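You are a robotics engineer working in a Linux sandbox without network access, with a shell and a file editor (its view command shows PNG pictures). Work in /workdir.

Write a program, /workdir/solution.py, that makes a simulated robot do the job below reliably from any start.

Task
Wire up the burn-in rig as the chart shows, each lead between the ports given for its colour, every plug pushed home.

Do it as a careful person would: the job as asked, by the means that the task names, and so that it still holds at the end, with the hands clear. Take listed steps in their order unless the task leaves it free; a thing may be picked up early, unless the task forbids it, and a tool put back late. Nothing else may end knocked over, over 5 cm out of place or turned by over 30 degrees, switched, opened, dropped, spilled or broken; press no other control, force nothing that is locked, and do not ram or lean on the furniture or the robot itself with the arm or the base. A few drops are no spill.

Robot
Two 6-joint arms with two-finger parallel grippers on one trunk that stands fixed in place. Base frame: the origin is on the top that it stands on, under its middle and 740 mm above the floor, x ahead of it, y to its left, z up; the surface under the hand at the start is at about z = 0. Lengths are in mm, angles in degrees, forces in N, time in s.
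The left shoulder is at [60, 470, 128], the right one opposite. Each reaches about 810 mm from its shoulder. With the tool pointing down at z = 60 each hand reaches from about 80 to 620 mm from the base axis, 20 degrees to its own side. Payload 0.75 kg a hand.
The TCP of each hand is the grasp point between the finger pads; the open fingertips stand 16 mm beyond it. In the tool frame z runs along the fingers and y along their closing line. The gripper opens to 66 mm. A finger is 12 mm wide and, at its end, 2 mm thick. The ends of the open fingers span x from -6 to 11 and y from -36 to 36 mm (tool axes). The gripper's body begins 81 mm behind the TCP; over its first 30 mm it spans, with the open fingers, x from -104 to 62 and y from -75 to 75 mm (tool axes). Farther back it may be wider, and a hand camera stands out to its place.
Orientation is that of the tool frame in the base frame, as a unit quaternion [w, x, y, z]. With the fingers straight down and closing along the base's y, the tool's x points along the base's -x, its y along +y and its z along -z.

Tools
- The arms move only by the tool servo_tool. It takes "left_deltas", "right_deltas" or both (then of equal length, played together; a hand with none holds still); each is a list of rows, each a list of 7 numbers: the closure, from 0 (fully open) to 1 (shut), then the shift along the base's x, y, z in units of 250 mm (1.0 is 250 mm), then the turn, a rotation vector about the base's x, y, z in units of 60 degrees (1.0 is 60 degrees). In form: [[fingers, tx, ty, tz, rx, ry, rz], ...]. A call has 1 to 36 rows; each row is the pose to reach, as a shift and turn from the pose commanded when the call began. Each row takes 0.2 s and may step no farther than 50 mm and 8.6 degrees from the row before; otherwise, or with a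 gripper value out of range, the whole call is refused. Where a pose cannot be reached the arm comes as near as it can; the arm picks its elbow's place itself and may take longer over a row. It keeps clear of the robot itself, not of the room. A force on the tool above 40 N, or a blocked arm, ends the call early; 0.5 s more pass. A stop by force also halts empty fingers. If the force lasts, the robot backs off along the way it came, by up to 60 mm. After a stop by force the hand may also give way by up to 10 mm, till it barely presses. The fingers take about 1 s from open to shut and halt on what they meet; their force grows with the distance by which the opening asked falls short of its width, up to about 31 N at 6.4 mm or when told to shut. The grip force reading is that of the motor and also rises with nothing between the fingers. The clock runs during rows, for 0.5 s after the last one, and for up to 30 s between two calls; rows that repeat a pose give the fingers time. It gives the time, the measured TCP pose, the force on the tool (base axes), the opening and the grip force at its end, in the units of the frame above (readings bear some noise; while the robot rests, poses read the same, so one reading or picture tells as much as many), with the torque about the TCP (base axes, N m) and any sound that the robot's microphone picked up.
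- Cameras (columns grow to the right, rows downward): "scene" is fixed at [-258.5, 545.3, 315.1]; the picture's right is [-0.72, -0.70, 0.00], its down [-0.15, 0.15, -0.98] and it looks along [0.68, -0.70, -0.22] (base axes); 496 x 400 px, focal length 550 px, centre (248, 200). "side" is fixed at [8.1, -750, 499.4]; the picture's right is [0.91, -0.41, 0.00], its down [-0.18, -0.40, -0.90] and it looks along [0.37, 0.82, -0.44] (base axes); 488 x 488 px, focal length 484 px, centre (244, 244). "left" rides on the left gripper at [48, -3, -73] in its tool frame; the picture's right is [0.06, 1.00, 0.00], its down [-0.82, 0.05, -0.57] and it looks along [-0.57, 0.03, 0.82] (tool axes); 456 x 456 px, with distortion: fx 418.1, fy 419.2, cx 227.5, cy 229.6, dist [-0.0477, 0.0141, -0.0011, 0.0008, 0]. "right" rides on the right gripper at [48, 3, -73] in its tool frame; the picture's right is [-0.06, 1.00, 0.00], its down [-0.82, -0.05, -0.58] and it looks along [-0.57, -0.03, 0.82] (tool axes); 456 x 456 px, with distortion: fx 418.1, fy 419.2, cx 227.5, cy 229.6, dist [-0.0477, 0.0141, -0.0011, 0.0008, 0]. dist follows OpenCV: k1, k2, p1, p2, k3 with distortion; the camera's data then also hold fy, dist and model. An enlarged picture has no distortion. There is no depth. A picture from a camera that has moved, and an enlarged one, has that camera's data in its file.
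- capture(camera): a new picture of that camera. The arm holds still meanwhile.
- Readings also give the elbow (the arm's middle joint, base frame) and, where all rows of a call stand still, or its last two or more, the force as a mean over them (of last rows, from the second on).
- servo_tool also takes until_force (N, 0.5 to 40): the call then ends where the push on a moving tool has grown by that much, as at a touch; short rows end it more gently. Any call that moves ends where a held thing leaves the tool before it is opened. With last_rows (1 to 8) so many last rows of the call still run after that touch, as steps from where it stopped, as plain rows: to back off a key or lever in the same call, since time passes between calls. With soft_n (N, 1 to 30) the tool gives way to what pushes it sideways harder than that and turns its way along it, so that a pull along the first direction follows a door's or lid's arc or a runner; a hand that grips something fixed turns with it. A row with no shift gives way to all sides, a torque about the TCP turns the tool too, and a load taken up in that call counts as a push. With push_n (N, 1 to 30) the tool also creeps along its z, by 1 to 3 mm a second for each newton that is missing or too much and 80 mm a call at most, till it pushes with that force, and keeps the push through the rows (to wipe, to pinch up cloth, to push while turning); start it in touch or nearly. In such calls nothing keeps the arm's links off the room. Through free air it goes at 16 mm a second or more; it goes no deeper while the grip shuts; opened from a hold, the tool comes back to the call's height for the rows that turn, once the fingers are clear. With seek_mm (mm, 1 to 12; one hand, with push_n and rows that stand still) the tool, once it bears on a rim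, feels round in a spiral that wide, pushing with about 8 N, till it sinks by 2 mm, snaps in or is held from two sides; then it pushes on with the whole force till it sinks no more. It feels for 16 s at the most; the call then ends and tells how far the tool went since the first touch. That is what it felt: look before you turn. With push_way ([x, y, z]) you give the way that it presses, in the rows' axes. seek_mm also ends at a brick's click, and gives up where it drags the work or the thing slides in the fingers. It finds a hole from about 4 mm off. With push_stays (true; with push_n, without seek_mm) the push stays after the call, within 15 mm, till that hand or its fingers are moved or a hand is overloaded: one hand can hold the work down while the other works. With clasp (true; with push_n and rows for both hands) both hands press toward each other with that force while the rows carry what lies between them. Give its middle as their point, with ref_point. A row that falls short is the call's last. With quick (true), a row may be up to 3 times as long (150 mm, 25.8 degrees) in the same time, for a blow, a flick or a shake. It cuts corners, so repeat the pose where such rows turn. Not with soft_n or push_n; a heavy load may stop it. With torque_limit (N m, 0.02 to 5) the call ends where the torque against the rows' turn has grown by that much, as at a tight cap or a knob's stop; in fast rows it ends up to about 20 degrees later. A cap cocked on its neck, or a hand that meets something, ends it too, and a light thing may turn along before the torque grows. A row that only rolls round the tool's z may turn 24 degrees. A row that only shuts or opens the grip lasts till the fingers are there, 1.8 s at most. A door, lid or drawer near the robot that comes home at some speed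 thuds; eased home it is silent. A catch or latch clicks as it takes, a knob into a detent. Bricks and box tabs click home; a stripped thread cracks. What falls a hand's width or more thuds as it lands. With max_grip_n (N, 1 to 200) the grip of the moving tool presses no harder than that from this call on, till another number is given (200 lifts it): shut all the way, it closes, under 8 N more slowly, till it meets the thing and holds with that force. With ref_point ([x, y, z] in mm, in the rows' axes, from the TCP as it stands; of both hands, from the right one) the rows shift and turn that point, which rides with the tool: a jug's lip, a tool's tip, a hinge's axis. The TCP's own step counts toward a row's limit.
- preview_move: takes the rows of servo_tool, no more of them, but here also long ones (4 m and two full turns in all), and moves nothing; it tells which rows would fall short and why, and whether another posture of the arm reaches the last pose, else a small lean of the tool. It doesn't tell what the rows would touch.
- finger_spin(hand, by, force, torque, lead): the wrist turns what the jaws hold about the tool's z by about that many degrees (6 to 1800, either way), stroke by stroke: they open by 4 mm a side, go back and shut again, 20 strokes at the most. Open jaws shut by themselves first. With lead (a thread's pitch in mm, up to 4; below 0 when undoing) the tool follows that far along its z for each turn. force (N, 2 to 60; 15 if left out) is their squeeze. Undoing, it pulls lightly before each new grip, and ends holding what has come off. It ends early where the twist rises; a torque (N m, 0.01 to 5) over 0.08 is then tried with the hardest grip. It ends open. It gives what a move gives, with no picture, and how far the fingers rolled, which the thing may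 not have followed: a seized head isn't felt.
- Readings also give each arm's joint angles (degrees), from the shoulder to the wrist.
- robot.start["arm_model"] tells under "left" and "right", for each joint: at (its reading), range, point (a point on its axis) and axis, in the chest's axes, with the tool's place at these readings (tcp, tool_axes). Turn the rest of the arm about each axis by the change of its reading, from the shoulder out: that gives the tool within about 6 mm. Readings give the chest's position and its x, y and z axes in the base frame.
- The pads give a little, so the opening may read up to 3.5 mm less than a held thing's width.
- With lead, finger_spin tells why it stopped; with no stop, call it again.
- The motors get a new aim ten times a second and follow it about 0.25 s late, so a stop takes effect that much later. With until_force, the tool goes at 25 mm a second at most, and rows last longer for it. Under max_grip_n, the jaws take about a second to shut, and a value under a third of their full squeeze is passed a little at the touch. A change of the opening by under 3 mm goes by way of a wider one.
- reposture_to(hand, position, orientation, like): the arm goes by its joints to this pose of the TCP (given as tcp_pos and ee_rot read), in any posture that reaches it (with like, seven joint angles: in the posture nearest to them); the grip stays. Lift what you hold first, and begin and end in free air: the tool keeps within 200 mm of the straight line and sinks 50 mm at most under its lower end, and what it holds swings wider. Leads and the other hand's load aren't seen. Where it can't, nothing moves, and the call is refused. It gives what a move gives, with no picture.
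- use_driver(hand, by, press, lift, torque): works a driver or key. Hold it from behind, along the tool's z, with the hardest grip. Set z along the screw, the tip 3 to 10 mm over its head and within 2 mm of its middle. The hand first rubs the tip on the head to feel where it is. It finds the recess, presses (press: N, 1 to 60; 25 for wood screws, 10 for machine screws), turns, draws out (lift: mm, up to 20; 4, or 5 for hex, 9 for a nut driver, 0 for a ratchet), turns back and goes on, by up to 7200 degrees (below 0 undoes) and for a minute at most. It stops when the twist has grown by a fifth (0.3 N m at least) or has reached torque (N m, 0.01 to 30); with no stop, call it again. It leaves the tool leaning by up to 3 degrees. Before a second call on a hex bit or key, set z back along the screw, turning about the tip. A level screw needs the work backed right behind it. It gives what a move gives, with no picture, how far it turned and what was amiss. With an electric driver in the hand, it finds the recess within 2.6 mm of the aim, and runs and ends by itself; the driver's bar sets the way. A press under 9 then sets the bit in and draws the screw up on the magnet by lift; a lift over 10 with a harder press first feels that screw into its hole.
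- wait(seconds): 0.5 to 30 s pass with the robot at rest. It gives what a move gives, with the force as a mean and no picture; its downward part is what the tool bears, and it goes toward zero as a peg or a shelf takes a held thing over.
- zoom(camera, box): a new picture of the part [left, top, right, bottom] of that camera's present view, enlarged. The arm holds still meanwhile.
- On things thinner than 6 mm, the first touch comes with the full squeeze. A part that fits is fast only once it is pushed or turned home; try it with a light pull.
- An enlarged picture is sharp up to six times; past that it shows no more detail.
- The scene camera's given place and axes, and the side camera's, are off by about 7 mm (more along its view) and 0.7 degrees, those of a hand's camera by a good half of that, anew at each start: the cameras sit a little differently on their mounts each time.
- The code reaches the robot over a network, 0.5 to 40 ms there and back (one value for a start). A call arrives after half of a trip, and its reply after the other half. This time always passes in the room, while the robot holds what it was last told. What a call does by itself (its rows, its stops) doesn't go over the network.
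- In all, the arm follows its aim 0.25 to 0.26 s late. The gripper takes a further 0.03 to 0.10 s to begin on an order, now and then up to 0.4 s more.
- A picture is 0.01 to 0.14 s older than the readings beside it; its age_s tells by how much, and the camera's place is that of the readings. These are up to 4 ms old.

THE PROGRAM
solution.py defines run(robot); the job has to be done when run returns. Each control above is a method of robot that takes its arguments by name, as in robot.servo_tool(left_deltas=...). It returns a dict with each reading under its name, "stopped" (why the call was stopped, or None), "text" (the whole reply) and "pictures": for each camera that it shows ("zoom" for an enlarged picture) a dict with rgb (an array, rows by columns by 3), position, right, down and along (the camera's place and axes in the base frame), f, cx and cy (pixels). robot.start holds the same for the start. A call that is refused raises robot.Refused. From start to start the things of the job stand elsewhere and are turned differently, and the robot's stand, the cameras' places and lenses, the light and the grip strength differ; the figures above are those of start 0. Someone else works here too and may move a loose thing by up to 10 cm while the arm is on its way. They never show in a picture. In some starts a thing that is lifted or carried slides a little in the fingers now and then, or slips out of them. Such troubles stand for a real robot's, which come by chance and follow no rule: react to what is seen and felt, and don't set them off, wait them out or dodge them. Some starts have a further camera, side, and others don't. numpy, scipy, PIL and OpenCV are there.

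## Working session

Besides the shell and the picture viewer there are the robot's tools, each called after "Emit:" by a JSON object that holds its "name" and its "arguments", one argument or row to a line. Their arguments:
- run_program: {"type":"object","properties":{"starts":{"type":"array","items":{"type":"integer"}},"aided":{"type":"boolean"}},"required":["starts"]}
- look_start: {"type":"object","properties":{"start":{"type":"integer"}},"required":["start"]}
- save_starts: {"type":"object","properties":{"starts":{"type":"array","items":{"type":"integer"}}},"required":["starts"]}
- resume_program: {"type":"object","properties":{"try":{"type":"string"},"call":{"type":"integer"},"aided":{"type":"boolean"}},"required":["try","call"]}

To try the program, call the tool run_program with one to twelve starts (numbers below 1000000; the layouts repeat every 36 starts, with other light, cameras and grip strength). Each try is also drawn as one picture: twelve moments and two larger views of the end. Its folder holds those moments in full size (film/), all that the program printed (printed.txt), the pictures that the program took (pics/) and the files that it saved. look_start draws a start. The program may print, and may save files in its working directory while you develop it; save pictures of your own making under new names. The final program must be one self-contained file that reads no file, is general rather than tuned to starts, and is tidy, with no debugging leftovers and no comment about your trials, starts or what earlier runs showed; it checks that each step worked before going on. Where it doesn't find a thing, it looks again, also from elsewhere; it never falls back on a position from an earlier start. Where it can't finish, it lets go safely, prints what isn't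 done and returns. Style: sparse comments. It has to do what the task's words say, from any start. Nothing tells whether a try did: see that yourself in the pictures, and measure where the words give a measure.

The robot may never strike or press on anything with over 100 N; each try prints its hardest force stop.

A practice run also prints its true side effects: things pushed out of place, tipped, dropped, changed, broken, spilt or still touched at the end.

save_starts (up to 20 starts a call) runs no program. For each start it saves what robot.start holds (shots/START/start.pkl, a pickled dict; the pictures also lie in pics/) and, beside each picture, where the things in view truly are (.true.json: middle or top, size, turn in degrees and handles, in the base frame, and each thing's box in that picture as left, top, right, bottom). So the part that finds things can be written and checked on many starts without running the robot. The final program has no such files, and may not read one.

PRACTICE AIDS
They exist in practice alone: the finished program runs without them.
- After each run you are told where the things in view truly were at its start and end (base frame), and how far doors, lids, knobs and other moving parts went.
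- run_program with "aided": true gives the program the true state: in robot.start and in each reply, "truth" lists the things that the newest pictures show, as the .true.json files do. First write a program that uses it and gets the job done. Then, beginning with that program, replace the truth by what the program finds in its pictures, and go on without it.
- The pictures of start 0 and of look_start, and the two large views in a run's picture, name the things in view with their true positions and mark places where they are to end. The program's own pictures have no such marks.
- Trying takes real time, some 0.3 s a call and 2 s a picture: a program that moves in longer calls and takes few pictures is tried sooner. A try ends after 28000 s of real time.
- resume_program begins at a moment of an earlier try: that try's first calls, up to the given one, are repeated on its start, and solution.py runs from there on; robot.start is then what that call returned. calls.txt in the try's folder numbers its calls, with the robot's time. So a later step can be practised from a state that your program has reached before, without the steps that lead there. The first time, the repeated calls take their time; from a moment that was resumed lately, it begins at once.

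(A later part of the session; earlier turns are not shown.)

```bash
cd /workdir; cat src/e_clutter.py src/f_bench.py
```

```text
def cable_points(views, colour, grid, pixels, plugs):
    """The points of the grid that lie in the middle of a cable of this colour in the views."""
    values = []
    for view, uv in zip(views, pixels):
        scale = norm(view.T[:3, 3] - grid.mean(0)) / view.f[0]
        others = np.max([p for c, p in view.paints.items() if c != colour], 0) > 0.5
        blind = view.hidden.copy()
        blind[[0, -1]] = blind[:, [0, -1]] = True
        for plug in plugs:
            if plug.colour == colour:
                blind |= view.covered(plug.skin, 1.2 / scale)
        own = (view.paints[colour] > 0.5) & ~blind & ~others
        inside, outside = (cv2.distanceTransform(m.astype(np.uint8), cv2.DIST_L2, 5) * scale for m in (own, ~own))
        blind |= cv2.dilate((inside > 5).astype(np.uint8), np.ones([int(11 / scale)] * 2)) > 0
        value = np.clip(cv2.GaussianBlur(np.minimum(inside - outside, 1.8), (0, 0), 0.8) + 0.3, -4, 2)
        values.append(sample(np.where(blind, 0, np.where(others, np.maximum(value, -0.3), value)), uv))
    values = np.array(values)
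    kept = np.flatnonzero((values.sum(0) > 2.4 + 0.2 * len(views)) & ((values > 1.2).sum(0) >= 2))
    score, votes = values[:, kept].sum(0), values[:, kept] > 0.5
    wins = np.zeros(len(kept))
    for view, uv, vote in zip(views, pixels, votes):
        best = np.zeros(view.grey.shape, np.float32)
        at = tuple(np.rint(uv[kept][vote]).astype(int).T[::-1])
        np.maximum.at(best, at, score[vote])
        wins[vote] += score[vote] > 0.87 * cv2.dilate(best, np.ones((5, 5)))[at]
    points = grid[kept[wins >= np.maximum(2, votes.sum(0) - 1)]]
    tree = KDTree(points)
    count, pieces = connected_components(tree.sparse_distance_matrix(tree, 3))
    spans = np.array([norm(np.ptp(points[pieces == k], axis=0)) for k in range(count)])
    return points[spans[pieces] > 9]


def above(T):
    """Where a hand comes down from to this pose."""
    return moved(T, -24 * T[:3, 2] + 12 * Z)


class Grasp:
    """Where the hand goes to take hold of something, how wide it opens, and how much speaks against it.

    The fingers come down run mm ahead of the place and slide to it; they draw what they hold back before they lift it.
    """

    def __init__(self, place, yaw, tilt, low=1.0, gap=25.0, run=0):
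        R = attitude(tilt, yaw)
        pad = np.array([*place[:2], low + (TIP_BACK - TIP_FRONT) / 2 * abs(R[2, 0])])
        self.T = pose(pad - R @ [(TIP_FRONT + TIP_BACK) / 2, 0, TIP_Z], R)
        self.yaw, self.tilt, self.low, self.gap, self.run = yaw, tilt, low, gap, run
        self.firm, self.back, self.harm, self.cost = True, 0, 0, 0

    def hindrance(self, points, radii, weights):
        """For each point, how badly the fingers would meet it: from brushing it aside to catching it."""
        x, y, z = ((points - self.T[:3, 3]) @ self.T[:3, :3]).T
        depth = np.maximum(TIP_Z - z, 0)
        beside = np.maximum(TIP_FRONT - x, x - TIP_BACK) - WIDENING * depth
        met = ramp(np.maximum(beside - 0.7, z - TIP_Z) - radii, 0.5, -1.2)
        out = abs(y) - self.gap / 2
        caught = ramp(out + 2 * (radii == 0), 1.8, 0)
        return met * (weights * ramp(out - THICKENING * depth - radii, 1.5, -2) + 5 * caught)


class Clutter:
    """What lies around a place: points along the cables' middles, and the plugs."""

    def __init__(self, views, middle, plugs, reach=70):
        self.plugs = plugs
        grid = lattice(np.arange(middle[0] - reach, min(middle[0] + reach, -12)),
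                       np.arange(middle[1] - reach, middle[1] + reach), np.arange(CABLE, 34)).reshape(-1, 3)
        pixels = [view.px(grid).astype(np.float32) for view in views]
        cables = [cable_points(views, colour, grid, pixels, plugs) for colour in COLOURS]
        colours, points = np.repeat(COLOURS, [len(c) for c in cables]), np.vstack(cables)
        real = np.ones(len(points), bool)
        for plug in plugs:
            local = carry(inverse(plug.T), points)
            real &= plug.clearance(local) > np.where(colours == plug.colour, 1.4, 0.3)
            metal = norm(np.maximum(abs(local - X * plug.tip / 2) - np.r_[plug.tip, HOLES[plug.kind]] / 2, 0))
            real &= ~np.isin(colours, ['black', 'white']) | (metal > 0.5)
        self.colours, self.points = colours[real], points[real]

    def obstacles(self, plug):
        """The points near a plug that are not its own, their radii, and how bad it is to brush them."""
        local = carry(inverse(plug.T), self.points)
        behind = -local[:, 0] - plug.length
        own = (self.colours == plug.colour) & (behind > -1) & (abs(local[:, 1]) < 5 + 0.25 * behind)
        parts = [(self.points[~own], CABLE, 0.8)]
        parts += [(p.skin, *((1, 12) if p.port else (0, 1.5))) for p in self.plugs if p is not plug]
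        table = np.vstack([np.c_[points, np.tile(rest, (len(points), 1))] for points, *rest in parts])
        table = table[abs((table[:, :3] - plug.middle) @ turn(Z * plug.yaw)[:, 1]) < 36]
        return table[:, :3], table[:, 3], table[:, 4]

    def grasps(self, plug):
        """Ways to take the plug, the best first: firmly by its body, or by its boot, just to shift it."""
        points, radii, weights = self.obstacles(plug)
        width, height = (plug.height, plug.width) if plug.on_edge else (plug.width, plug.height)
        ahead, across, _ = axes = turn(Z * plug.yaw).T
        x, y, z = axes @ (points - plug.T[:3, 3]).T
        on_top = (abs(y) < width / 2 + 1) & (x < plug.tip + 1) & (z > 1.5)
        solid = radii < CABLE
        low = solid | (points[:, 2] < plug.middle[2] - 0.5)
        tilts, boot = (3, 10) if plug.on_edge else (25, 15, 32, 3), -plug.length / 2 - 9
        spots = [*product((0, -5, 5), (0, 1.8, 3.3), [0]), *product([0], [0], (-45, -35, -26, -18, 18, 26, 35)), (boot, 0, 0)]
        found = []
        for tilt, flip, (along, high, run), left, right in product(tilts, (0, 180), spots, *[(6, 4, 2.5, 0.7)] * 2):
            place = carry(plug.T, plug.centre + along * X)
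            grasp = Grasp(place + across * (left - right) / 2, plug.yaw + flip, tilt,
                          max(place[2] - height / 2 - 0.5, 0) + 0.8 + high, (width if along > boot else 5) + left + right, run)
            stages = [(run, 1), *((run * share, low) for share in (0, 0.33, 0.67) if run)]
            if run < 0 or (on_top & (x > along - plug.length / 2)).any() or plug.T[0, 3] > -plug.tip:
                grasp.back = (plug.length / 2 - along + plug.tip + 4) if along > boot else 15
                stages += [(-grasp.back * share, solid) for share in (0.5, 1)]
            harm = np.max([count * grasp.hindrance(points - at * ahead, radii, weights) for at, count in stages], 0)
            grasp.firm, grasp.harm = along > boot, np.sort(np.r_[0, 0, 0, harm])[-3:].mean()
            grasp.cost = (grasp.harm + 0.012 * abs(tilt - tilts[0]) + flip / 120 + 0.06 * abs(along)
                          + (0.12 + 0.008 * tilt) * high + 0.03 * ((6 - left) ** 2 + (6 - right) ** 2)
                          + 0.6 * (run != 0) + abs(run) / 80 + grasp.back / 80)
            found.append(grasp)
        return sorted(found, key=lambda g: g.cost)


def blend(views, images, P):
    """What the images show at some points, going mostly by the nearest and steepest view; 0 where none does."""
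    total, weight = 0, 1e-9
    for view, image in zip(views, images):
        share = view.merit(P)[..., None] ** 8
        total, weight = total + share * sample(image, view.px(P)), weight + share
    return total / weight


def trace(views, plugs):
    """Points along the cable from one plug to the other, by way of its farthest bend."""
    grid = lattice(np.arange(-420, -4, 2), np.arange(-450, 470, 2), [0])[:, :, 0]
    node, grid = np.arange(grid[..., 0].size).reshape(grid.shape[:2]), grid.reshape(-1, 3)
    away = np.array([norm((grid - p.tail)[:, :2]) for p in plugs])
    grid[:, 2] = np.max([np.interp(d, [0, 40, 110], [p.tail[2], 0.75 * p.tail[2], 2.5]) for d, p in zip(away, plugs)], 0)
    own, bare = blend(views, [np.dstack([v.paints[plugs[0].colour], v.bare]) for v in views], grid).T
    cost = 0.1 + 2 * (1 - own) ** 2 + 25 * bare ** 4
    i = np.concatenate([n.ravel() for n in (node[:-1], node[:, :-1], node[:-1, :-1], node[:-1, 1:])])
    j = np.concatenate([n.ravel() for n in (node[1:], node[:, 1:], node[1:, 1:], node[1:, :-1])])

    def ways_to(end):
        graph = coo_matrix(((cost[i] + cost[j]) / 2 * norm(grid[i] - grid[j]), (i, j)), [len(cost)] * 2)
        return dijkstra(graph, directed=False, indices=end, return_predecessors=True)

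    ends, legs = away.argmin(1), []
    bend = (away.min(0) - 0.7 * sum(ways_to(end)[0] for end in ends)).argmax()
    for end in ends:
        onward, leg = ways_to(end)[1], [bend]
        while leg[-1] != end:
            leg.append(onward[leg[-1]])
        cost += ndimage.binary_dilation(np.isin(node, leg), np.ones((3, 3))).ravel()
        legs.append(grid[leg])
    return np.vstack([legs[0][:0:-1], legs[1]])


def evened(points):
    """A cable's course on the bench, in equal steps."""
    points = ndimage.gaussian_filter1d(points[:, :2], 1.5, axis=0, mode='nearest')
    length = np.r_[0, np.cumsum(norm(np.diff(points, axis=0)))]
    return np.transpose([np.interp(np.linspace(0, length[-1], 37), length, x) for x in points.T])


def wedge(a, b):
    return a[..., 0] * b[..., 1] - a[..., 1] * b[..., 0]


def crossings(a, b):
    """Where two courses cross, and in which sense."""
    da, db, offset = np.diff(a, axis=0)[:, None], np.diff(b, axis=0), b[:-1] - a[:-1, None]
    sense = wedge(da, db) + 1e-9
    s, t = wedge(offset, db) / sense, wedge(offset, da) / sense
    hit = (s >= 0) & (s < 1) & (t >= 0) & (t < 1)
    return (a[:-1, None] + s[..., None] * da)[hit], np.sign(sense[hit])


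def distance(points, course):
    """How near each point comes to a course."""
    start, step = course[:-1], np.diff(course, axis=0)
    offset = points[..., None, :] - start
    share = ((offset * step).sum(-1) / np.maximum((step * step).sum(-1), 1e-6)).clip(0, 1)
    return norm(offset - share[..., None] * step).min(-1)


def crowds(other, plug):
    """How much another plug is in the way of the fingers; one in a port is up where they are thick."""
    widths = (plug.width + other.width) / 2
    if norm(other.middle - plug.middle) > 60:
        return 0
    if other.port:
        return 2.5 * ramp(abs(other.middle[1] - plug.middle[1]) - widths, 26, 12) * ramp(plug.middle[0], -62, -38)
    return 1.5 * ramp(distance(plug.spine[1:], np.array([other.spine[0], other.tail[:2]])).min() - widths, 11, 2)


class Lead:
    """A lead as it lies or would lie: its two plugs and the course of its cable from the first to the second."""

    def __init__(self, plugs, course, strain=0.0):
        self.colour, self.plugs, self.course, self.strain = plugs[0].colour, plugs, course, strain
        self.loose, self.bend = [p for p in plugs if not p.port], course[len(course) // 2]

    def after(self, plug, goal):
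        """The lead once a plug has been moved. The springy cable settles into an arch, with loose plugs in line."""
        plugs = [goal if p is plug else p for p in self.plugs]
        tails, k = np.array([p.tail[:2] for p in plugs]), plugs.index(goal)
        mate, chord = plugs[1 - k], tails[1] - tails[0]
        span = np.clip(norm(chord), 20, LEAD - 25)
        if not mate.port:
            tails[1 - k] = tails[k] + span * unit(tails[1 - k] - tails[k])
        bulge = unit(chord)[::-1] * [-1, 1] * np.sign(wedge(self.course[-1] - self.course[0], self.bend - self.course[0]))
        twist, height = ramp(bulge[0], -0.2, 0.4), np.sqrt((LEAD - 14) ** 2 - span ** 2) / 2
        u = np.linspace(-1, 1, 150)[:, None]
        course = evened(np.linspace(*tails, 150) + (bulge if twist < 1 else -bulge) * height * (1 - abs(u) ** (1 + 260 / span)))
        plugs = [p if p.port else p.lying(tail, tail - near) for p, tail, near in zip(plugs, tails, course[[7, -8]])]
        return Lead(plugs, course, 2.5 * twist + 1.5 * ramp(norm(chord), LEAD - 80, LEAD + 10) + crowds(goal, mate) * (not mate.port))

    @cached_property
    def ways(self):
        """Each way to plug it in, the best first: what speaks against it, the moves, and the lead as it ends up."""
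        found = []
        for plug, port in product(self.loose, CHART[self.colour]):
            if plug.kind == PORTS[port][0] and port not in [p.port for p in self.plugs]:
                lead = self.after(plug, seated_in(port))
                found += [(lead.strain + cost, [(plug, port), *moves], end) for cost, moves, end in lead.ways]
        return sorted(found, key=lambda way: way[0]) or [(0, [], self)]

    def hinders(self, plug):
        return 1.5 * ramp(distance(plug.spine, self.course), 20, 6).mean() + sum(crowds(p, plug) for p in self.plugs)


def drag(lead, outcome, net, count):
    """How badly a loose lead is disturbed when one that passes under it is drawn away."""
    return (0.6 * min(count, 2) + 0.1 * count + 1.5 * abs(net)) * ramp(norm(outcome.bend - lead.bend), 10, 160)


@lru_cache(512)
def clash(first, second, net, count):
    """What speaks against finishing one lead before another, under which it passes count times, net times on balance."""
    done = first.ways[0][2]
    senses = crossings(done.course, second.course)[1]
    far = ramp(norm(done.bend - second.ways[0][2].bend), 180, 330)
    covered = sum(map(done.hinders, second.loose))
    linked = 1 if senses.sum() != net else min(0.3 * (len(senses) > 0) + 0.3 * covered, 1)
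    return sum(map(second.hinders, first.loose)) + drag(first, done, net, count) + covered + (0.3 + 3.5 * far) * linked


@lru_cache
def orders(n):
    """All orders of n things, and for each which thing comes before which."""
    orders = np.array(list(permutations(range(n))))
    ranks = orders.argsort(1)
    return orders, ranks[:, :, None] < ranks[:, None, :]


class Layout:
    """All the leads by colour. under[a, b] tells how often lead a passes under lead b: on balance, and in all."""

    def __init__(self, leads, under):
        self.leads, self.under = leads, under

    def others(self, lead):
        return [other for other in self.leads.values() if other.colour != lead.colour]

    def after(self, lead):
        """The layout once a lead has been brought to lie like this, its plug carried over all the others."""
        under = self.under.copy()
        for other in self.others(lead):
            (net, count), senses = under[lead.colour, other.colour], crossings(lead.course, other.course)[1]
            under[other.colour, lead.colour] = net - senses.sum(), max(len(senses) - count, abs(net - senses.sum()))
        return Layout({**self.leads, lead.colour: lead}, under)

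    @cached_property
    def outlook(self):
        """For each unfinished lead, how much the leads get in each other's way in the best order that begins with it."""
        todo = [lead for lead in self.leads.values() if lead.loose]
        table = {a: [clash(a, b, *self.under[a.colour, b.colour]) if a is not b else 0 for b in todo]
                 for a in self.leads.values()}
        sequences, before = orders(len(todo))
        costs = (before * [table[a] for a in todo]).sum((1, 2)) + sum(sum(table[a]) for a in table if not a.loose)
        return {lead: costs[sequences[:, 0] == k].min() for k, lead in enumerate(todo)}

    def places(self, plug, shifts):
        """Ways to lay a plug elsewhere, the best first: what speaks against it, how much it eases the job, the plug."""
        lead, found = self.leads[plug.colour], []
        others = self.others(lead)
        for tail in plug.tail[:2] + shifts.reshape(-1, 2):
            new = lead.after(plug, plug.lying(tail, X))
            laid = new.plugs[lead.plugs.index(plug)]
            if -250 < laid.middle[0] < -45 and -300 < laid.middle[1] < 350 and new.strain < 3:
                mess = (min(self.after(new).outlook.values()) + new.strain + 0.5 * sum(o.hinders(laid) for o in others)
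                        + sum(drag(lead, new, *self.under[lead.colour, o.colour]) for o in others if o.loose)
                        + sum((p.yaw / 100) ** 2 for p in new.loose) + norm(tail - plug.tail[:2]) / 600)
                ease = min(self.outlook.values()) - mess - max(new.ways[0][0] - lead.ways[0][0], 0)
                found.append((mess + new.ways[0][0], ease, laid))
        return sorted(found, key=lambda place: place[0])


class Bench:
    """What is known of the leads: the loose plugs, those in their ports, and how the cables run."""

    def __init__(self):
        self.loose, self.seated, self.courses = [], {}, {}
        self.under = dict.fromkeys(permutations(COLOURS, 2), (0, 0))

    def open_ports(self, colour):
        return [port for port in CHART[colour] if port not in self.seated]

    def plugs(self, colour=None):
        return [p for p in [*self.seated.values(), *self.loose] if colour in (None, p.colour)]

    def missing(self):
        return [colour for colour in COLOURS if len(self.plugs(colour)) < 2]

    def note(self, views, middle, reach):
        """Bring the list of loose plugs up to date around a place."""
        old, self.loose = self.loose, []
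        for colour in filter(self.open_ports, COLOURS):
            kinds = [PORTS[port][0] for port in self.open_ports(colour)]
            known = [p for p in old if p.colour == colour]
            shown = [p for p in known if norm(p.middle[:2] - middle[:2]) < reach
                     and sum(v.shows(v.px(p.skin)).mean() for v in views) > 0.9]
            found = [p for p in find_plugs(views, colour, kinds, middle, reach, shown)
                     if p.score > (0.45 if any(norm(p.middle - q.middle) < 5 for q in shown) else 0.55)]
            rated = [(p.score, p) for p in found]
            rated += [(0.7 * p.score, p) for p in known if p not in shown and all(norm(p.middle - q.middle) > 9 for q in found)]
            rated.sort(key=lambda entry: -entry[0])
            for kind in sorted(set(kinds)):
                self.loose += [p for _, p in rated if p.kind == kind][:kinds.count(kind)]

    def follow_cables(self, views):
        """Trace every lead whose ends are known, and see which is on top where they cross."""
        traces = {colour: trace(views, self.plugs(colour)) for colour in COLOURS if colour not in self.missing()}
        self.courses = {colour: evened(points) for colour, points in traces.items()}

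        def hidden(a, b, places):
            own, foreign = blend(views, [np.dstack([v.paints[a], v.paints[b]]) for v in views], traces[a]).T
            return 1 / (1 + (norm(traces[a][:, :2] - places[:, None]) / 8) ** 3) @ np.maximum(foreign - own + 0.3 * foreign, 0)

        self.under = dict.fromkeys(self.under, (0, 0))
        for a, b in permutations(traces, 2):
            places, senses = crossings(self.courses[a], self.courses[b])
            if len(places):
                below = hidden(a, b, places) > hidden(b, a, places)
                self.under[a, b] = senses[below].sum(), below.sum()

    def layout(self):
        """The leads as they lie now. One whose cable has not been traced is taken to run straight back from a plug."""
        leads = {}
        for colour in filter(self.plugs, COLOURS):
            plugs = self.plugs(colour)
            course = self.courses.get(colour, plugs[0].tail[:2] - np.linspace(0, 100, 37)[:, None] * plugs[0].T[:2, 0])
            if len(plugs) == 1:
                plugs.append(plugs[0].lying(max(course[[0, -1]], key=lambda end: norm(end - plugs[0].tail[:2])), X))
                plugs[1].port = 'unknown'
            if norm([p.tail[:2] for p in plugs] - course[[0, -1]]).sum() > norm([p.tail[:2] for p in plugs] - course[[-1, 0]]).sum():
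                plugs.reverse()
            leads[colour] = Lead(plugs, course)
        return Layout(leads, self.under)

    def move(self, plug, goal):
        layout = self.layout()
        lead = layout.leads[plug.colour].after(plug, goal)
        self.courses[plug.colour], self.under = lead.course, layout.after(lead).under
        self.loose = [p for p in self.loose if p.colour != plug.colour] + lead.loose
        if goal.port:
            self.seated[goal.port] = goal
```

```bash
cd /workdir; cat src/g_job.py
```

```text
def squared(plug, gap):
    """A plug in the hand's frame once the pads have closed on it, or None if they have closed on something else."""
    fits = [k for k, size in ((1, plug.width), (2, plug.height)) if -2 < gap - size < (-0.2 if 'usb' in plug.kind else 0.3)]
    if not fits:
        return None
    k = max(fits, key=lambda k: abs(plug.T[1, k]))
    ahead = unit(plug.T[:3, 0] * [1, 0, 1])
    side = Y * np.sign(-ahead[0])
    R = np.transpose([ahead, side, np.cross(ahead, side)]) @ turn(X * 90 * (k == 2 and 'usb' in plug.kind))
    return plug.at(pose(plug.middle * [1, 0, 1] - R @ plug.centre, R))


def takes(arm, grasp):
    return headroom(grasp.T, grasp.gap, 3) > -1 and arm.reaches(grasp.T, above(grasp.T))


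def serves(arm, held, port):
    """Whether the arm can plug in what it holds like this."""
    T = socket(port) @ inverse(held.T)
    return (held.T[1, 1] > 0.7 and headroom(T, 25, 3) > 0
            and arm.reaches(moved(T, 6 * X), moved(T, [-45, 0, CARRY_Z - PORT_Z])))


def as_held(plug, grasp):
    return squared(plug.at(inverse(grasp.T) @ plug.T), (plug.height if plug.on_edge else plug.width) - 1)


class Job:
    BLOCKED = 2.2
    # shifts of a plug: to nudge it clear, to park it out of another lead's way, to bring it within reach of an arm
    NUDGES = lattice((-25, 0, 20), (-40, -25, 25, 40), [0]).reshape(-1, 3)
    PARKS = lattice((-35, 0, 30, 60), np.arange(-120, 121, 15))
    RELAYS = lattice(np.arange(-130, 181, 22), np.arange(-300, 301, 15))
    # what each hand's camera looks at to cover the bench: x, y, distance, lean, yaw
    STATIONS = {'left': [(-90, 120, 300, 35, -25), (-210, 100, 360, 15, -35), (-190, 290, 360, 12, -10),
                         (-80, 290, 300, 30, 15)],
                'right': [(-90, -20, 300, 35, 25), (-220, -60, 360, 12, 20), (-220, -250, 360, 15, -40),
                          (-90, -290, 300, 28, -15), (-90, -150, 300, 30, 0)]}

    def __init__(self, robot):
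        self.robot, self.bench = robot, Bench()
        self.arms = [Arm(robot, 'left'), Arm(robot, 'right')]
        self.out = list(self.arms)
        self.tries, self.doubts = dict.fromkeys(PORTS, 0), dict.fromkeys(PORTS, 0)
        self.surveyed, self.doubted, self.searches, self.pressed = False, None, 0, []

    def use(self, arm):
        """Take the other arm out of the way."""
        others, self.out = [a for a in self.out if a is not arm], list(self.arms)
        for other in others:
            other.travel(other.base @ pose([260, 390 * other.sign, 220], attitude(0)))
        self.out = [arm]

    def nearest(self, place):
        return sorted(self.arms, key=lambda arm: -arm.sign * carry(inverse(arm.base), place)[1])

    def view_from(self, arm, T, seated=False):
        arm.travel(T)
        return arm.look().without([] if seated else self.bench.seated.values())

    def sweep(self, arm, stations, seated=False):
        """A picture for each station, from as near its direction as the arm can come."""
        self.use(arm)
        arm.closure, views = 0, []
        changes = sorted(product(range(0, 31, 6), range(-75, 76, 15)), key=lambda c: 2.5 * c[0] + abs(c[1]))
        for x, y, distance, lean, yaw in stations:
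            poses = (arm.vantage(np.array([x, y, 5]), distance, lean + a, yaw + b) for a, b in changes)
            T = next((T for T in poses if T is not None), None)
            if T is not None:
                views.append(self.view_from(arm, T, seated))
        return views

    def begin(self):
        """Calibrate both arms against the rig, and their cameras against their fingers."""
        first = {arm: [arm.look(self.robot.start['pictures'][arm.side])] for arm in self.arms}
        for arm, views in first.items():
            for x, y, tilt in ((300, 150, 10), (260, 120, 20), (300, 220, 5), (340, 130, -5), (240, 180, 15)):
                if not arm.fixes:
                    arm.move(pose([x, y * arm.sign, 200], attitude(tilt)), hold=1)
                    views.append(arm.look())
            if not arm.fixes:
                raise Trouble('the rig was not found')
        for arm, views in first.items():
            y = carry(arm.base, [400, 0, 0])[1] + arm.sign * np.array([130, 0, 150, 240, 190])
            for extra in (0, 12, -12):
                views += self.sweep(arm, zip((-60, -90, -150, -80, -40), y, (200, 300, 340, 280, 170),
                                             (52, 38, 25, 30, 25), arm.sign * np.array([-10, -35, 0, 25, -50]) + extra))
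                if arm.find_fingers(views):
                    break

    def survey(self):
        """Look the bench over. A missing plug is sought at each lump of its colour, and next time from elsewhere."""
        bench, views = self.bench, []
        shift = np.array([(0, 0, 0, 0, 0), (45, -40, -50, 20, 15), (-70, 70, 40, -8, -20)][self.searches % 3])
        for arm in sorted(self.arms, key=lambda a: a not in self.out):
            views += self.sweep(arm, self.STATIONS[arm.side] + shift * [1, arm.sign, 1, 1, arm.sign])
        bench.note(views, [-200, 10], 460)
        for colour in bench.missing():
            for place in blobs([view.without(bench.loose) for view in views], colour, [-200, 10], 460)[:2 + self.searches]:
                if colour in bench.missing():
                    with suppress(Unseen):
                        self.close_ups(self.nearest(place)[0], place, (0, 60, -60)[self.searches % 3])
        bench.follow_cables(views)
        self.surveyed, self.searches = True, self.searches + 1 if bench.missing() else 0
        return views

    def close_ups(self, arm, place, facing):
        """Three pictures of a place from directions far enough apart to show how high things lie."""
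        self.use(arm)
        options = [(attitude(lean, yaw)[:, 2], yaw, arm.vantage(place, 175, lean, yaw))
                   for lean in (8, 22, 35, 47, 58) for yaw in range(-120, 121, 20)]
        options = [o for o in options if o[2] is not None]
        if len(options) < 3:
            raise Unseen
        rays, yaws = np.array([o[0] for o in options]), np.array([o[1] for o in options])
        triples = np.array(list(combinations(range(len(options)), 3)))
        a, b, c = rays[triples.T]
        spread = norm(np.cross(b - a, c - a)) / norm(np.array([b - a, c - b, a - c])).max(0)
        merit = 4 * np.minimum(spread, 0.5) + rays[triples, 2].mean(1) * -1.5 - np.ptp(yaws[triples], axis=1) / 400
        merit += (rays[triples] @ attitude(25, facing)[:, 2]).max(1)
        chosen = sorted(triples[merit.argmax()], key=lambda k: yaws[k])
        if abs(yaws[chosen[0]] - facing) < abs(yaws[chosen[2]] - facing):
            chosen.reverse()
        arm.closure = 0
        views = [self.view_from(arm, options[k][2]) for k in chosen]
        self.bench.note(views, place, 100)
        return views

    def inspect(self, arm, plug):
        """The plug as it lies now, and what is around it."""
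        place = plug.middle - 6 * plug.T[:3, 0]
        views = self.close_ups(arm, place, plug.yaw)
        alike = [p for p in self.bench.loose if (p.colour, p.kind) == (plug.colour, plug.kind)]
        now = min(alike, key=lambda p: norm(p.middle - plug.middle), default=None)
        if now is None or norm(now.middle - plug.middle) > 25:
            raise Unseen
        return now, Clutter(views, now.middle - 6 * now.T[:3, 0], self.bench.plugs())

    def direct_arm(self, plug, port, arms=None):
        """An arm that can both take the plug and plug it in, if there is one."""
        for tilt, arm in product((25, 32, 15, 3), arms or self.nearest((plug.middle + socket(port)[:3, 3]) / 2)):
            grasp = Grasp(plug.middle, plug.yaw, tilt)
            if takes(arm, grasp) and serves(arm, as_held(plug, grasp), port):
                return arm
        return None

    def handy(self, plug, port):
        """Whether one arm could take a plug from here to its port, even if it came to lie a little differently."""
        return all(self.direct_arm(plug.at(moved(plug.T, [6, y, 0, 0, 0, -y])), port) for y in (-10, 10))

    def plan(self):
        """The plug to move next, its port, and the shifts to choose from if it is only to be laid elsewhere."""
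        layout = self.bench.layout()
        outlook = {lead: cost + 2 * len(lead.loose) + 0.5 * max(sum(map(self.tries.get, CHART[lead.colour])) - 8, 0)
                   for lead, cost in layout.outlook.items()}
        lead, best = min(outlook, key=outlook.get), (0.6, None)
        if len(lead.loose) == 2 and layout.outlook[lead] > 1.2:
            for plug, port in (move for other in outlook for move in other.ways[0][1]):
                for _, ease, laid in layout.places(plug, self.PARKS)[:5]:
                    ease -= 0.5 * self.tries[port]
                    if ease > best[0]:
                        ease -= 0.7 * (self.handy(plug, port) and not self.handy(laid, port))
                        best = max(best, (ease, (plug, port, self.PARKS)), key=lambda offer: offer[0])
        if best[1]:
            return best[1]
        _, moves, _ = min(lead.ways, key=lambda way: way[0] + 0.6 * sum(not self.direct_arm(*move) for move in way[1]))
        plug, port = moves[0]
        taut = any(norm(p.tail - seated_in(port).tail) > LEAD - 20 for p in lead.loose if p is not plug)
        return plug, port, self.RELAYS if taut and not self.tries[port] else None

    def step(self):
        """Bring one plug nearer to its port."""
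        plug, port, shifts = self.plan()
        self.tries[port] += 1
        arm = self.direct_arm(plug, port) or self.nearest(plug.middle)[0]
        plug, clutter = self.inspect(arm, plug)
        if (self.direct_arm(plug, port) or arm) is not arm and not self.direct_arm(plug, port, [arm]):
            arm = self.direct_arm(plug, port)
            plug, clutter = self.inspect(arm, plug)
        grasps = self.grasps(arm, plug, port, clutter)
        grasp = next((g for g in grasps if g.firm), None)
        if grasp is None or grasp.harm + self.doubts[port] > self.BLOCKED:
            grasp, shifts = min(grasps, key=lambda g: g.cost + g.firm * max(self.doubts[port], 0)), self.NUDGES
            self.doubts[port] = min(self.doubts[port], 0) - 0.8
        held = self.pick(arm, plug, port, grasp, shifts is not self.NUDGES)
        if shifts is None and serves(arm, held, port) and self.plug_in(arm, held, port):
            self.bench.move(plug, seated_in(port))
            self.let_go(arm)
            self.surveyed = bool(self.bench.open_ports(plug.colour))
        elif shifts is self.NUDGES:
            self.nudge(arm, plug, held)
        else:
            self.lay_down(arm, plug, held, port, self.RELAYS if shifts is None else shifts)

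    def grasps(self, arm, plug, port, clutter):
        """The grasps that this arm can make, the best first. Those from which it can plug in count as better."""
        tried, found = set(), []
        for grasp in clutter.grasps(plug):
            kind, entry = (grasp.yaw, grasp.tilt, grasp.firm), moved(grasp.T, grasp.run * turn(Z * plug.yaw)[:, 0])
            if kind not in tried and min(headroom(T, grasp.gap, 3) for T in (entry, grasp.T)) > -1:
                tried.add(kind)
                if takes(arm, grasp):
                    found.append(grasp)
        if not found:
            raise Trouble(f'there is no way to get at the {plug.colour} plug')
        return sorted(found, key=lambda g: g.cost + 1.5 * (not serves(arm, as_held(plug, g), port)))

    def descend(self, arm, T):
        way = T[:3, 2]
        near = moved(T, -14 * way)
        self.surveyed = False
        arm.move(near, speed=45)
        for _ in range(3):
            if abs(between(arm.hand, near)[:3] @ T[:3, 1]) < 0.9:
                break
            arm.arrive(near, way)
        arm.move(T, speed=18)
        if abs(between(arm.hand, T)[2]) > 1.2:
            arm.arrive(T, way, 3)

    def close_on(self, arm, plug, grasp):
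        """Bring the fingers down around the plug, if it is still there, and shut them."""
        arm.closure = 1 - (grasp.gap + 14) / GAP
        view = self.view_from(arm, above(grasp.T), seated=True)
        if self.doubted is None or norm(self.doubted.middle - plug.middle) > 2:
            now = plug.fitted([view], [3, 3, 0.3, 1, 1, 6])
            if now.match < 0.3 or norm((now.middle - plug.middle) @ plug.T[:3, :3] / [5, 2.5, 5]) > 1:
                self.doubted = plug
                raise Unseen
        arm.closure = 1 - grasp.gap / GAP
        entry = moved(grasp.T, grasp.run * turn(Z * plug.yaw)[:, 0])
        if grasp.run:
            arm.move(above(entry), speed=80)
        self.descend(arm, entry)
        if grasp.run:
            arm.move(grasp.T, speed=20)
        arm.grip(0)

    def pick(self, arm, plug, port, grasp, firmly):
        """Take the plug. Gives it with its pose in the hand's frame."""
        self.close_on(arm, plug, grasp)
        held = plug.at(inverse(arm.hand) @ plug.T)
        if firmly:
            if arm.gap > plug.height and not squared(held, arm.gap):
                # a cable is caught too: take hold above it
                arm.grip(grasp.gap)
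                arm.arrive(moved(grasp.T, 3.5 * Z), Z, 2)
                arm.grip(0)
            held = squared(plug.at(inverse(arm.hand) @ plug.T), arm.gap)
            self.doubts[port] = 0 if held else max(self.doubts[port], 0) + 1.2
        if not held or arm.gap < 0.5:
            raise Trouble(f'the fingers closed to {arm.gap} mm on the {plug.colour} plug')
        ahead = turn(Z * plug.yaw)[:, 0]
        clear = moved(arm.hand, -grasp.back * ahead + 1.5 * Z if grasp.back else -6 * ahead + 8 * Z)
        arm.move(clear, moved(clear, (28 if firmly else 4) * Z), speed=50)
        return held

    def in_hand(self, arm, held):
        """Look where the plug now sits in the fingers, and correct held by that. Gives the picture, or None if unsure."""
        if arm.gap < 6:
            raise Trouble(f'the {held.colour} plug slipped out of the fingers')
        view = arm.look()
        view.hide_only_pads(arm.gap)
        fits = []
        for pitch, slide in product((0, -14, 14), (0, -3, 3)):
            guess = held.at(view.hand @ held.shifted(np.array([slide, 0, slide, 0, pitch, 0])))
            fits.append(guess.fitted([view], [1.5, 0.5, 1.5, 1, 6, 1], (3, 1.5, 0.8)))
            if fits[0].match > 0.65:
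                break
        plug = max(fits, key=lambda p: p.match + 0.25 * (p is fits[0]))
        if plug.match < 0.45:
            return None
        held.T = inverse(view.hand) @ plug.T
        return view

    def push(self, arm, held, mouth):
        """Put the tip in the mouth of a port and press until the plug snaps home. Says whether it did."""
        def hand_at(x):
            return moved(mouth, x * X) @ inverse(held.T)

        def tip():
            return carry(arm.hand @ held.T, held.tip * X) - mouth[:3, 3]

        for _ in range(5):
            arm.arrive(hand_at(-held.tip - 2), X)
            if abs(tip()[1:]).max() < 0.6:
                break
        arm.heard.discard('snap')
        arm.move(hand_at(4 - held.tip), speed=10, learn=False)
        for force in (3, 6, 9, 12, 15):
            before = tip()[0]
            if 'snap' in arm.heard and before > held.tip - 0.5:
                break
            arm.press(hand_at(min(before - held.tip + 4, 2)), force * X)
            if tip()[0] - before < 0.5 and ('snap' in arm.heard or before < 1 and force > 3):
                break
        return 'snap' in arm.heard

    def plug_in(self, arm, held, port):
        """Says whether the plug is now home; if not, it is still in the hand."""
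        def hand_at(x, z=0):
            return moved(socket(port), [x, 0, z]) @ inverse(held.T)

        mark = next(m for m in MARKS if m.name == port)
        arm.travel(hand_at(-45, CARRY_Z - PORT_Z), speed=120, above=CARRY_Z - 5)
        arm.move(hand_at(-held.tip - 24), hand_at(-held.tip - 14), speed=60, hold=1)
        for offset in ((0, 0, 0), (0, 0, 0.9), (0, 0, -0.9), (0, 1, 0), (0, -1, 0)):
            view = self.in_hand(arm, held)
            if view is None or headroom(hand_at(0), arm.gap, 0) < 0 or arm.posture(hand_at(3), elbow=25) is None:
                break
            mouth = moved(socket(port), offset)
            uv, score = mark.find(view, 10)
            if score > 0.7:
                steps = view.px(mark.place + mark.axes) - view.px(mark.place)
                mouth = moved(mouth, np.linalg.solve(steps.T, uv - view.px(mark.place)) @ mark.axes)
            if self.push(arm, held, mouth):
                return True
            arm.move(hand_at(-held.tip - 14), speed=30, hold=1)
        arm.move(moved(arm.hand, [-15, 0, 25]), speed=60)
        return False

    def let_go(self, arm):
        """Ease off, open the fingers a little and draw them back."""
        if arm.closure == 1:
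            arm.send([moved(arm.command, between(arm.command, arm.aim(arm.q, np.zeros(6))) * s) for s in (0.5, 1)])
            arm.grip(arm.gap + 9)
        T = arm.hand
        if T[2, 3] < 70:
            arm.move(moved(T, -16 * T[:3, 2]), above(T), speed=70)

    def lay_down(self, arm, plug, held, port, shifts):
        """Lay the plug in a clear place, if possible one from where an arm can take it to its port."""
        def hand_for(laid):
            # a plug on edge is tipped over, one way or the other
            rolls = (0,) if abs(held.T[1, 1]) > 0.7 else (54, 126)[::(-1) ** self.tries[port]]
            poses = (laid.shifted(np.array([0, 0, 0, roll, 0, 0])) @ inverse(held.T) for roll in rolls)
            poses = (moved(T, Z * max(1.5, 1.5 - headroom(T, arm.gap + 9))) for T in poses)
            return next((T for T in poses if T[2, 3] < 35 and arm.reaches(T, moved(T, CARRY_Z * Z))), None)

        best, goal = np.inf, None
        for cost, _, laid in self.bench.layout().places(plug, shifts):
            if cost < best and hand_for(laid) is not None:
                cost += 0 if self.handy(laid, port) else 0.7 if shifts is self.PARKS else 4
                if cost < best:
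                    best, goal = cost, laid
        if goal is None:
            raise Trouble(f'there is no place to lay the {plug.colour} plug')
        T = hand_for(goal)
        arm.travel(moved(T, (CARRY_Z - 5) * Z), speed=120, above=CARRY_Z - 5)
        arm.move(moved(T, 13 * Z), speed=90)
        arm.move(T, speed=30)
        self.bench.move(plug, goal)
        self.let_go(arm)

    def nudge(self, arm, plug, held):
        """Draw the plug a little way aside, low over the bench, so that it comes free of what lies on or against it."""
        layout, now = self.bench.layout(), held.at(arm.hand @ held.T)
        lead = layout.leads[plug.colour]

        def cost(shift):
            laid = now.at(moved(now.T, shift))
            ends = [p for p in lead.plugs if p is not plug]
            return (sum(other.hinders(laid) for other in layout.others(lead)) + crowds(ends[0], laid) + norm(shift) / 100
                    + lead.after(plug, laid).strain + 9 * ramp(laid.middle[0], -70, -20) + self.chance.random() / 3)

        for shift in sorted(self.NUDGES, key=cost):
            T = moved(arm.hand, shift)
            down = moved(T, Z * min(0, plug.height / 2 + 2 - now.middle[2]))
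            if headroom(down, arm.gap + 9) > 0 and arm.reaches(down, above(down)):
                arm.move(T, down, speed=35)
                self.bench.move(plug, held.at(down @ held.T))
                break
        self.let_go(arm)

    def check(self):
        """Look at all the ports, and press in any plug that stands out a little. Says whether all were home."""
        bench, pressed = self.bench, len(self.pressed)
        for box in list(SHADES)[::1 if self.arms[0] in self.out else -1]:
            ports = [port for port in PORTS if port.startswith(box)]
            for pair in (ports[k:k + 2] for k in range(0, len(ports), 2)):
                y = np.mean([PORTS[port][1] for port in pair])
                arm = self.nearest([0, y, 0])[0]
                views = self.sweep(arm, [(-25, y, 190, 15, -30 * arm.sign), (-15, y, 190, 42, 10 * arm.sign)], seated=True)
                for port in pair:
                    self.check_port(arm, port, views)
        return len(bench.seated) == len(PORTS) and pressed == len(self.pressed)

    def check_port(self, arm, port, views):
        bench, home = self.bench, seated_in(port)
        plug = home.fitted(views, [2, 0.1, 0.1, 3, 3, 6])
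        if plug.match < 0.6 or plug.fill < 0.5 or plug.T[0, 3] < -3.5 or norm(plug.tail[1:] - home.tail[1:]) > 8:
            if bench.seated.pop(port, None):
                bench.loose.append(plug)
                self.surveyed = False
            return
        bench.loose = [p for p in bench.loose if p.colour != plug.colour or norm(p.middle - plug.middle) > 9]
        others = [p for p in bench.plugs() if p.port != port]
        if port not in bench.seated or plug.T[0, 3] < -1 - self.pressed.count(port):
            grasps = self.grasps(arm, plug, port, Clutter(views, plug.middle, [*others, plug]))
            grasp = next((g for g in grasps if g.firm), None)
            if grasp is None:
                raise Trouble(f'there is no way to get at the plug in {port}')
            self.pressed.append(port)
            self.doubted = plug
            self.close_on(arm, plug, grasp)
            goal = moved(arm.hand, -plug.T[0, 3] * X)
            for force in (5, 9, 12):
                arm.press(goal, force * X)
            self.let_go(arm)
        bench.seated[port] = home

    def recover(self):
        """Put down whatever a hand still holds."""
        self.surveyed = False
        for arm in self.arms:
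            if arm.closure == 1 and arm.gap > 0.5 and headroom(arm.hand, arm.gap) > 8:
                T = moved(arm.hand, min(-70 - arm.hand[0, 3], 0) * X)
                with suppress(Trouble, self.robot.Refused):
                    arm.move(T, moved(T, (6 - headroom(T, arm.gap + 9)) * Z), speed=50)
            with suppress(Trouble, self.robot.Refused):
                self.let_go(arm)

    def run(self):
        """Says whether every plug was seen to be home in the end."""
        self.begin()
        for _ in range(120):
            try:
                if any('pop' in arm.heard for arm in self.arms):
                    for arm in self.arms:
                        arm.heard.clear()
                    self.check()
                elif len(self.bench.seated) == len(PORTS):
                    if self.check():
                        return True
                elif not self.surveyed:
                    self.survey()
                elif self.bench.loose:
                    self.step()
                elif self.searches < 9:
                    self.check()
                    self.surveyed = False
                else:
                    break
            except Unseen:
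                self.surveyed = False
            except (Trouble, self.robot.Refused) as trouble:
                print('Trying again:', trouble)
                self.recover()
        return False


def run(robot):
    job, done = Job(robot), False
    try:
        done = job.run()
        job.use(None)
    except (Trouble, robot.Refused) as trouble:
        print('Stopped:', trouble)
        job.recover()
    if not done:
        todo = [f'{colour} lead to {port}' for colour in COLOURS for port in job.bench.open_ports(colour)]
        print('Not done:', ', '.join(todo) or 'the last check of the plugs')
```

```bash
cd /workdir; cat dev/x_log.py; cat dev/s5.py; cat dev/mk.sh; cat dev/ed.py; cat dev/sm.py; cat dev/lg.sh
```

```text
import pickle, time, traceback
np.set_printoptions(linewidth=200, suppress=True, precision=1)
_N = [0]; _T0 = time.time(); _CLK = [0]; _JOB = []
def keep(tag, view=None, **kw):
    if view is not None:
        kw.update({k: view.__dict__[k] for k in ('size', 'f', 'c', 'dist', 'T', 'hand', 'q', 'reported')}, rgb=view.rgb.astype(np.uint8))
    with open('log.pkl', 'ab') as f: pickle.dump(dict(tag=tag, **kw), f)
def say(*a):
    with open('say.txt', 'a') as f: _print(f'[{_CLK[0]:.0f}s v{_N[0] - 1}]', *a, file=f)
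_print = print
def print(*a): _print(*a); say('!!', *a)
def show(p): return f"{p.colour} {p.kind} {p.middle.round(1).tolist()} y{p.yaw:.0f} r{np.degrees(np.arctan2(p.T[2,1],p.T[2,2])):.0f} p{np.degrees(np.arcsin(p.T[2,0])):.0f} m{p.match:.2f} f{p.fill:.2f}"
def brief(p): return f"{p.colour[:3]}{p.kind[-1]}({p.middle[0]:.0f},{p.middle[1]:.0f},{p.yaw:.0f}{',EDGE' * bool(p.on_edge)}{f',m{p.match:.2f}' * bool(p.match < .7)})"
def gshow(g): return g and f"tilt {g.tilt} yaw {g.yaw:.0f} low {g.low:.1f} gap {g.gap} run {g.run} back {g.back} cost {g.cost:.1f} harm {g.harm:.1f}"
def dump(ps): return [(p.colour, p.kind, p.T) for p in ps]
def hook(cls, name, before=None, after=None):
    f = getattr(cls, name, None)
    if f is None: return
    def g(self, *a, **k):
        if before: before(self, *a, **k)
        try: r = f(self, *a, **k)
        except Moved:
            if name in ('inspect', 'pick'): say('!! moved in', name)
            raise
        if after: after(self, r, *a, **k)
        return r
    setattr(cls, name, g)
def _look(self, v, *a, **k):
    v.n = _N[0]; keep('view', v, n=_N[0], gap=self.gap, side=self.side, seated=dump(_JOB[0].bench.seated.values())); _N[0] += 1
hook(Job, '__init__', after=lambda s, r, *a: _JOB.append(s))
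hook(Arm, 'look', after=_look)
def _sent(self, r, *a, **k):
    _CLK[0] = self.reply['clock']
    extra = [t for t in self.reply['text'].split('\n') if t and not t.startswith(('left', 'right', 'chest', 'clock', 'truth'))]
    if extra or self.reply['stopped']: say('  text', self.reply['stopped'], extra)
    if norm(self.force) > 30: say('  force', self.force)
    if time.time() - _T0 > 4500: raise SystemExit('too long')
hook(Arm, 'send', after=_sent)
hook(Arm, 'find_fingers', after=lambda s, r, *a: r or say('!! fingers', r))
hook(Arm, 'grip', after=lambda s, r, gap, **k: gap or say('  grip', s.gap, 'low', carry(s.hand, [TIP_BACK, 0, TIP_Z])[2].round(1)))
_H = [None, None]
hook(Arm, 'press', after=lambda s, r, T, F: say('  press', norm(F), between(socket(_H[1]), s.hand @ _H[0].T), s.force))
def _arms(s): keep('arms', arms=[{k: v for k, v in a.__dict__.items() if k not in ('robot', 'reply')} for a in s.arms])
hook(Job, 'begin', after=lambda s, r: (say('begin', s.arms[0].x[:3]), _arms(s)))
def _surv(s, r, *a):
    say('survey', *map(brief, s.bench.loose), *(['!! missing', s.bench.missing()] if s.bench.missing() else []))
    keep('survey', n=_N[0] - 1, views=[v.n for v in r], loose=dump(s.bench.loose), seated=dict(zip(s.bench.seated, dump(s.bench.seated.values()))), courses=s.bench.courses, above=s.bench.above)
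hook(Job, 'survey', after=_surv)
hook(Clutter, '__init__', after=lambda s, r, views, *a: setattr(s, 'views', views))
def _handle(s, arm, plug, port, c):
    say('HANDLE', arm.side, show(plug), port, f'trap {s.bench.trapped(plug):.1f} real {time.time() - _T0:.0f}')
    keep('clutter', n=_N[0] - 1, views=[v.n for v in c.views], points=c.points, colours=c.colours, plugs=dump(c.plugs), target=c.plugs.index(plug))
hook(Job, 'handle', before=_handle)
hook(Job, 'inspect')
hook(Job, 'pick', before=lambda s, arm, plug, port, g: say('  pick', gshow(g)))
hook(Job, 'descend', after=lambda s, r, arm, T, *a: say('  down', T[:3, 3], between(T, arm.hand), arm.force))
def _inh0(s, arm, held): _H[0] = held; held.was = held.T
def _inh(s, r, arm, held):
    d = between(np.eye(4), inverse(held.was) @ held.T)
    say('  in hand', d, '!! unsure' * (r is None), '!! slid' * bool(norm(d[:3]) > 3))
    keep('inhand', n=_N[0] - 1, colour=held.colour, kind=held.kind, before=held.was, after=held.T)
hook(Job, 'in_hand', before=_inh0, after=_inh)
def _pin(s, arm, held, port): _H[:] = held, port
hook(Job, 'push', after=lambda s, r, *a: r or say('  !! push failed'))
hook(Job, 'plug_in', before=_pin, after=lambda s, r, arm, held, port: say('  SEATED' if r else '  !! NOT SEATED', port, len(s.bench.seated)))
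hook(Job, 'lay_down', after=lambda s, r, *a: say('  LAY', brief(s.bench.loose[-1]), f'crowding {s.bench.crowding(s.bench.loose[-1], s.bench.loose[-1]):.1f}'))
hook(Job, 'tug', before=lambda s, arm, plug, *a: say('  TUG'))
hook(Job, 'check', before=lambda s, ports: say('check', len(ports)), after=lambda s, r, *a: say('checked', r))
hook(Job, 'search', before=lambda s, k: say('!! search', k))
_run = run
def run(robot):
    try: _run(robot)
    except SystemExit: say('!! too long')
    except BaseException:
        say('!!', traceback.format_exc()); raise
    say('END real', round(time.time() - _T0))
from sm import *
from multiprocessing import Pool
R=pickle.load(open('bench36.pkl','rb'))
def px(P): return np.c_[390+P[:,1],-P[:,0]].astype(np.int32)
def draw(B):
    im=np.full((380,780,3),128,np.uint8)
    for o,cc in B.courses.items(): cv2.polylines(im,[px(cc)],False,RGB[o],2,cv2.LINE_AA)
    for p in B.plugs(): cv2.polylines(im,[px(np.array([p.spine[0],p.spine[-1]]))],False,RGB[p.colour],11)
    return im[::-1]
def one(s):
    arms,B=R[s]; J=Job.__new__(Job); J.arms,J.bench,J.tries=arms,B,dict.fromkeys(PORTS,0); seq=[]; t=time.time(); ims=[draw(B)]
    seq.append('%.1f:'%min(B.layout().outlook.values()))
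    for a in arms: a.travel=a.move=lambda *a,**k:None; a.gap=12
    J.let_go=lambda a:None
    while B.loose and len(seq)<32:
        plug,port,shifts=J.plan(); J.tries[port]+=1; arm=J.direct_arm(plug,port); L=B.layout(); lead=L.leads[plug.colour]
        h=sum(o.hinders(plug) for o in L.others(lead))
        if arm and shifts is None: st=lead.after(plug,seated_in(port)).strain; B.move(plug,seated_in(port)); w=plug.colour[:3]+('!%.1f'%st)*bool(st>.6)
        else:
            arm=arm or J.nearest(plug.middle)[0]; g=next((g for g in (Grasp(plug.middle,plug.yaw,t) for t in (25,15,32,3)) if takes(arm,g)),None)
            if g is None: seq.append('NOGRASP'); break
            J.lay_down(arm,plug,as_held(plug,g),port,J.RELAYS if shifts is None else shifts)
            new=B.layout().leads[plug.colour].plugs[lead.plugs.index(plug)]; ims.append(draw(B))
            w=f"{'P' if shifts is J.PARKS else 'R'}-{plug.colour[:3]}({new.middle[0]:.0f},{new.middle[1]:.0f},{new.yaw:.0f})"
        dr=sum(drag(lead,B.layout().leads[plug.colour],*L.under[lead.colour,o.colour]) for o in L.others(lead) if o.loose)
        seq.append(w+('[h%.1f]'%h)*bool(h>.6)+('[d%.1f]'%dr)*bool(dr>.5))
    links=[a[:3]+b[:3] for a,b in combinations(COLOURS,2) if B.under[a,b][0] and B.under[b,a][0]]
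    print(s,*seq,'|',*links,f'{time.time()-t:.0f}s',flush=True); return ims
if __name__=='__main__':
    ims=sum(Pool(2).map(one,list(map(int,sys.argv[1:])),1),[]); mont(ims[:30],5,(390,190),'sv',['']*30)
#!/bin/bash
# usage: mk.sh experiment.py
cd /workdir; cat src/[a-y]_*.py > dev/core.py; cat dev/core.py "$@" > solution.py; python3 -m py_compile solution.py
def sub(f,a,b):
    f='/workdir/src/'+f; s=open(f).read(); assert s.count(a)==1,(f,s.count(a),a); open(f,'w').write(s.replace(a,b))
def cut(f,a,b,new):
    f='/workdir/src/'+f; s=open(f).read(); i=s.index(a); j=s.index(b,i) if b else len(s); open(f,'w').write(s[:i]+new+s[j:])
"""sm.py RUN [n...]: mosaics of the surveys"""
from q4 import *
def surveys(run):
    A=load(run); L={e['n']:e for e in A if e['tag']=='view'}
    return L,{e['n']:e for e in A if e['tag']=='survey'},A
def bench_of(e):
    B=Bench(); B.loose=[Plug(*p) for p in e['loose']]; B.seated={k:Plug(*p) for k,p in e['seated'].items()}; B.courses=dict(e['courses']); B.above=e['above']; return B
def pic(L,e,over=True):
    im=np.ascontiguousarray(mosaic([opened(L[n]) for n in e['views']],4))
    if over:
        for p in bench_of(e).loose: cv2.polylines(im,[cv2.convexHull(at(p.skin))],True,(255,0,255),1)
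    return im[70:,110:-90][::-1,::-1]
if __name__=='__main__':
    ims=[];lab=[]
    for a in sys.argv[1:]:
        run,*ns=a.split(':'); L,S_,_=surveys(run)
        for n in (map(int,ns[0].split(',')) if ns else S_):
            ims.append(pic(L,S_[n])); lab.append(f'{run[9:]} v{n}')
    mont(ims,3,(630,342),'sv',lab)
#!/bin/bash
# lg.sh RUN from to
awk -v a=${2:-0} -v b=${3:-99999} '{t=substr($1,2)+0} t>=a && t<=b' /workdir/runs/$1/say.txt | sed "s/, 'stops so far[^']*'//; s/(the readings are.*//; s/; the commanded pose.*//" | grep -v "press\|in hand \[[^!]*$\|text None \['stops\|text None \['heard: snap'\]\|  down " | cut -c1-200 | uniq -f2
```

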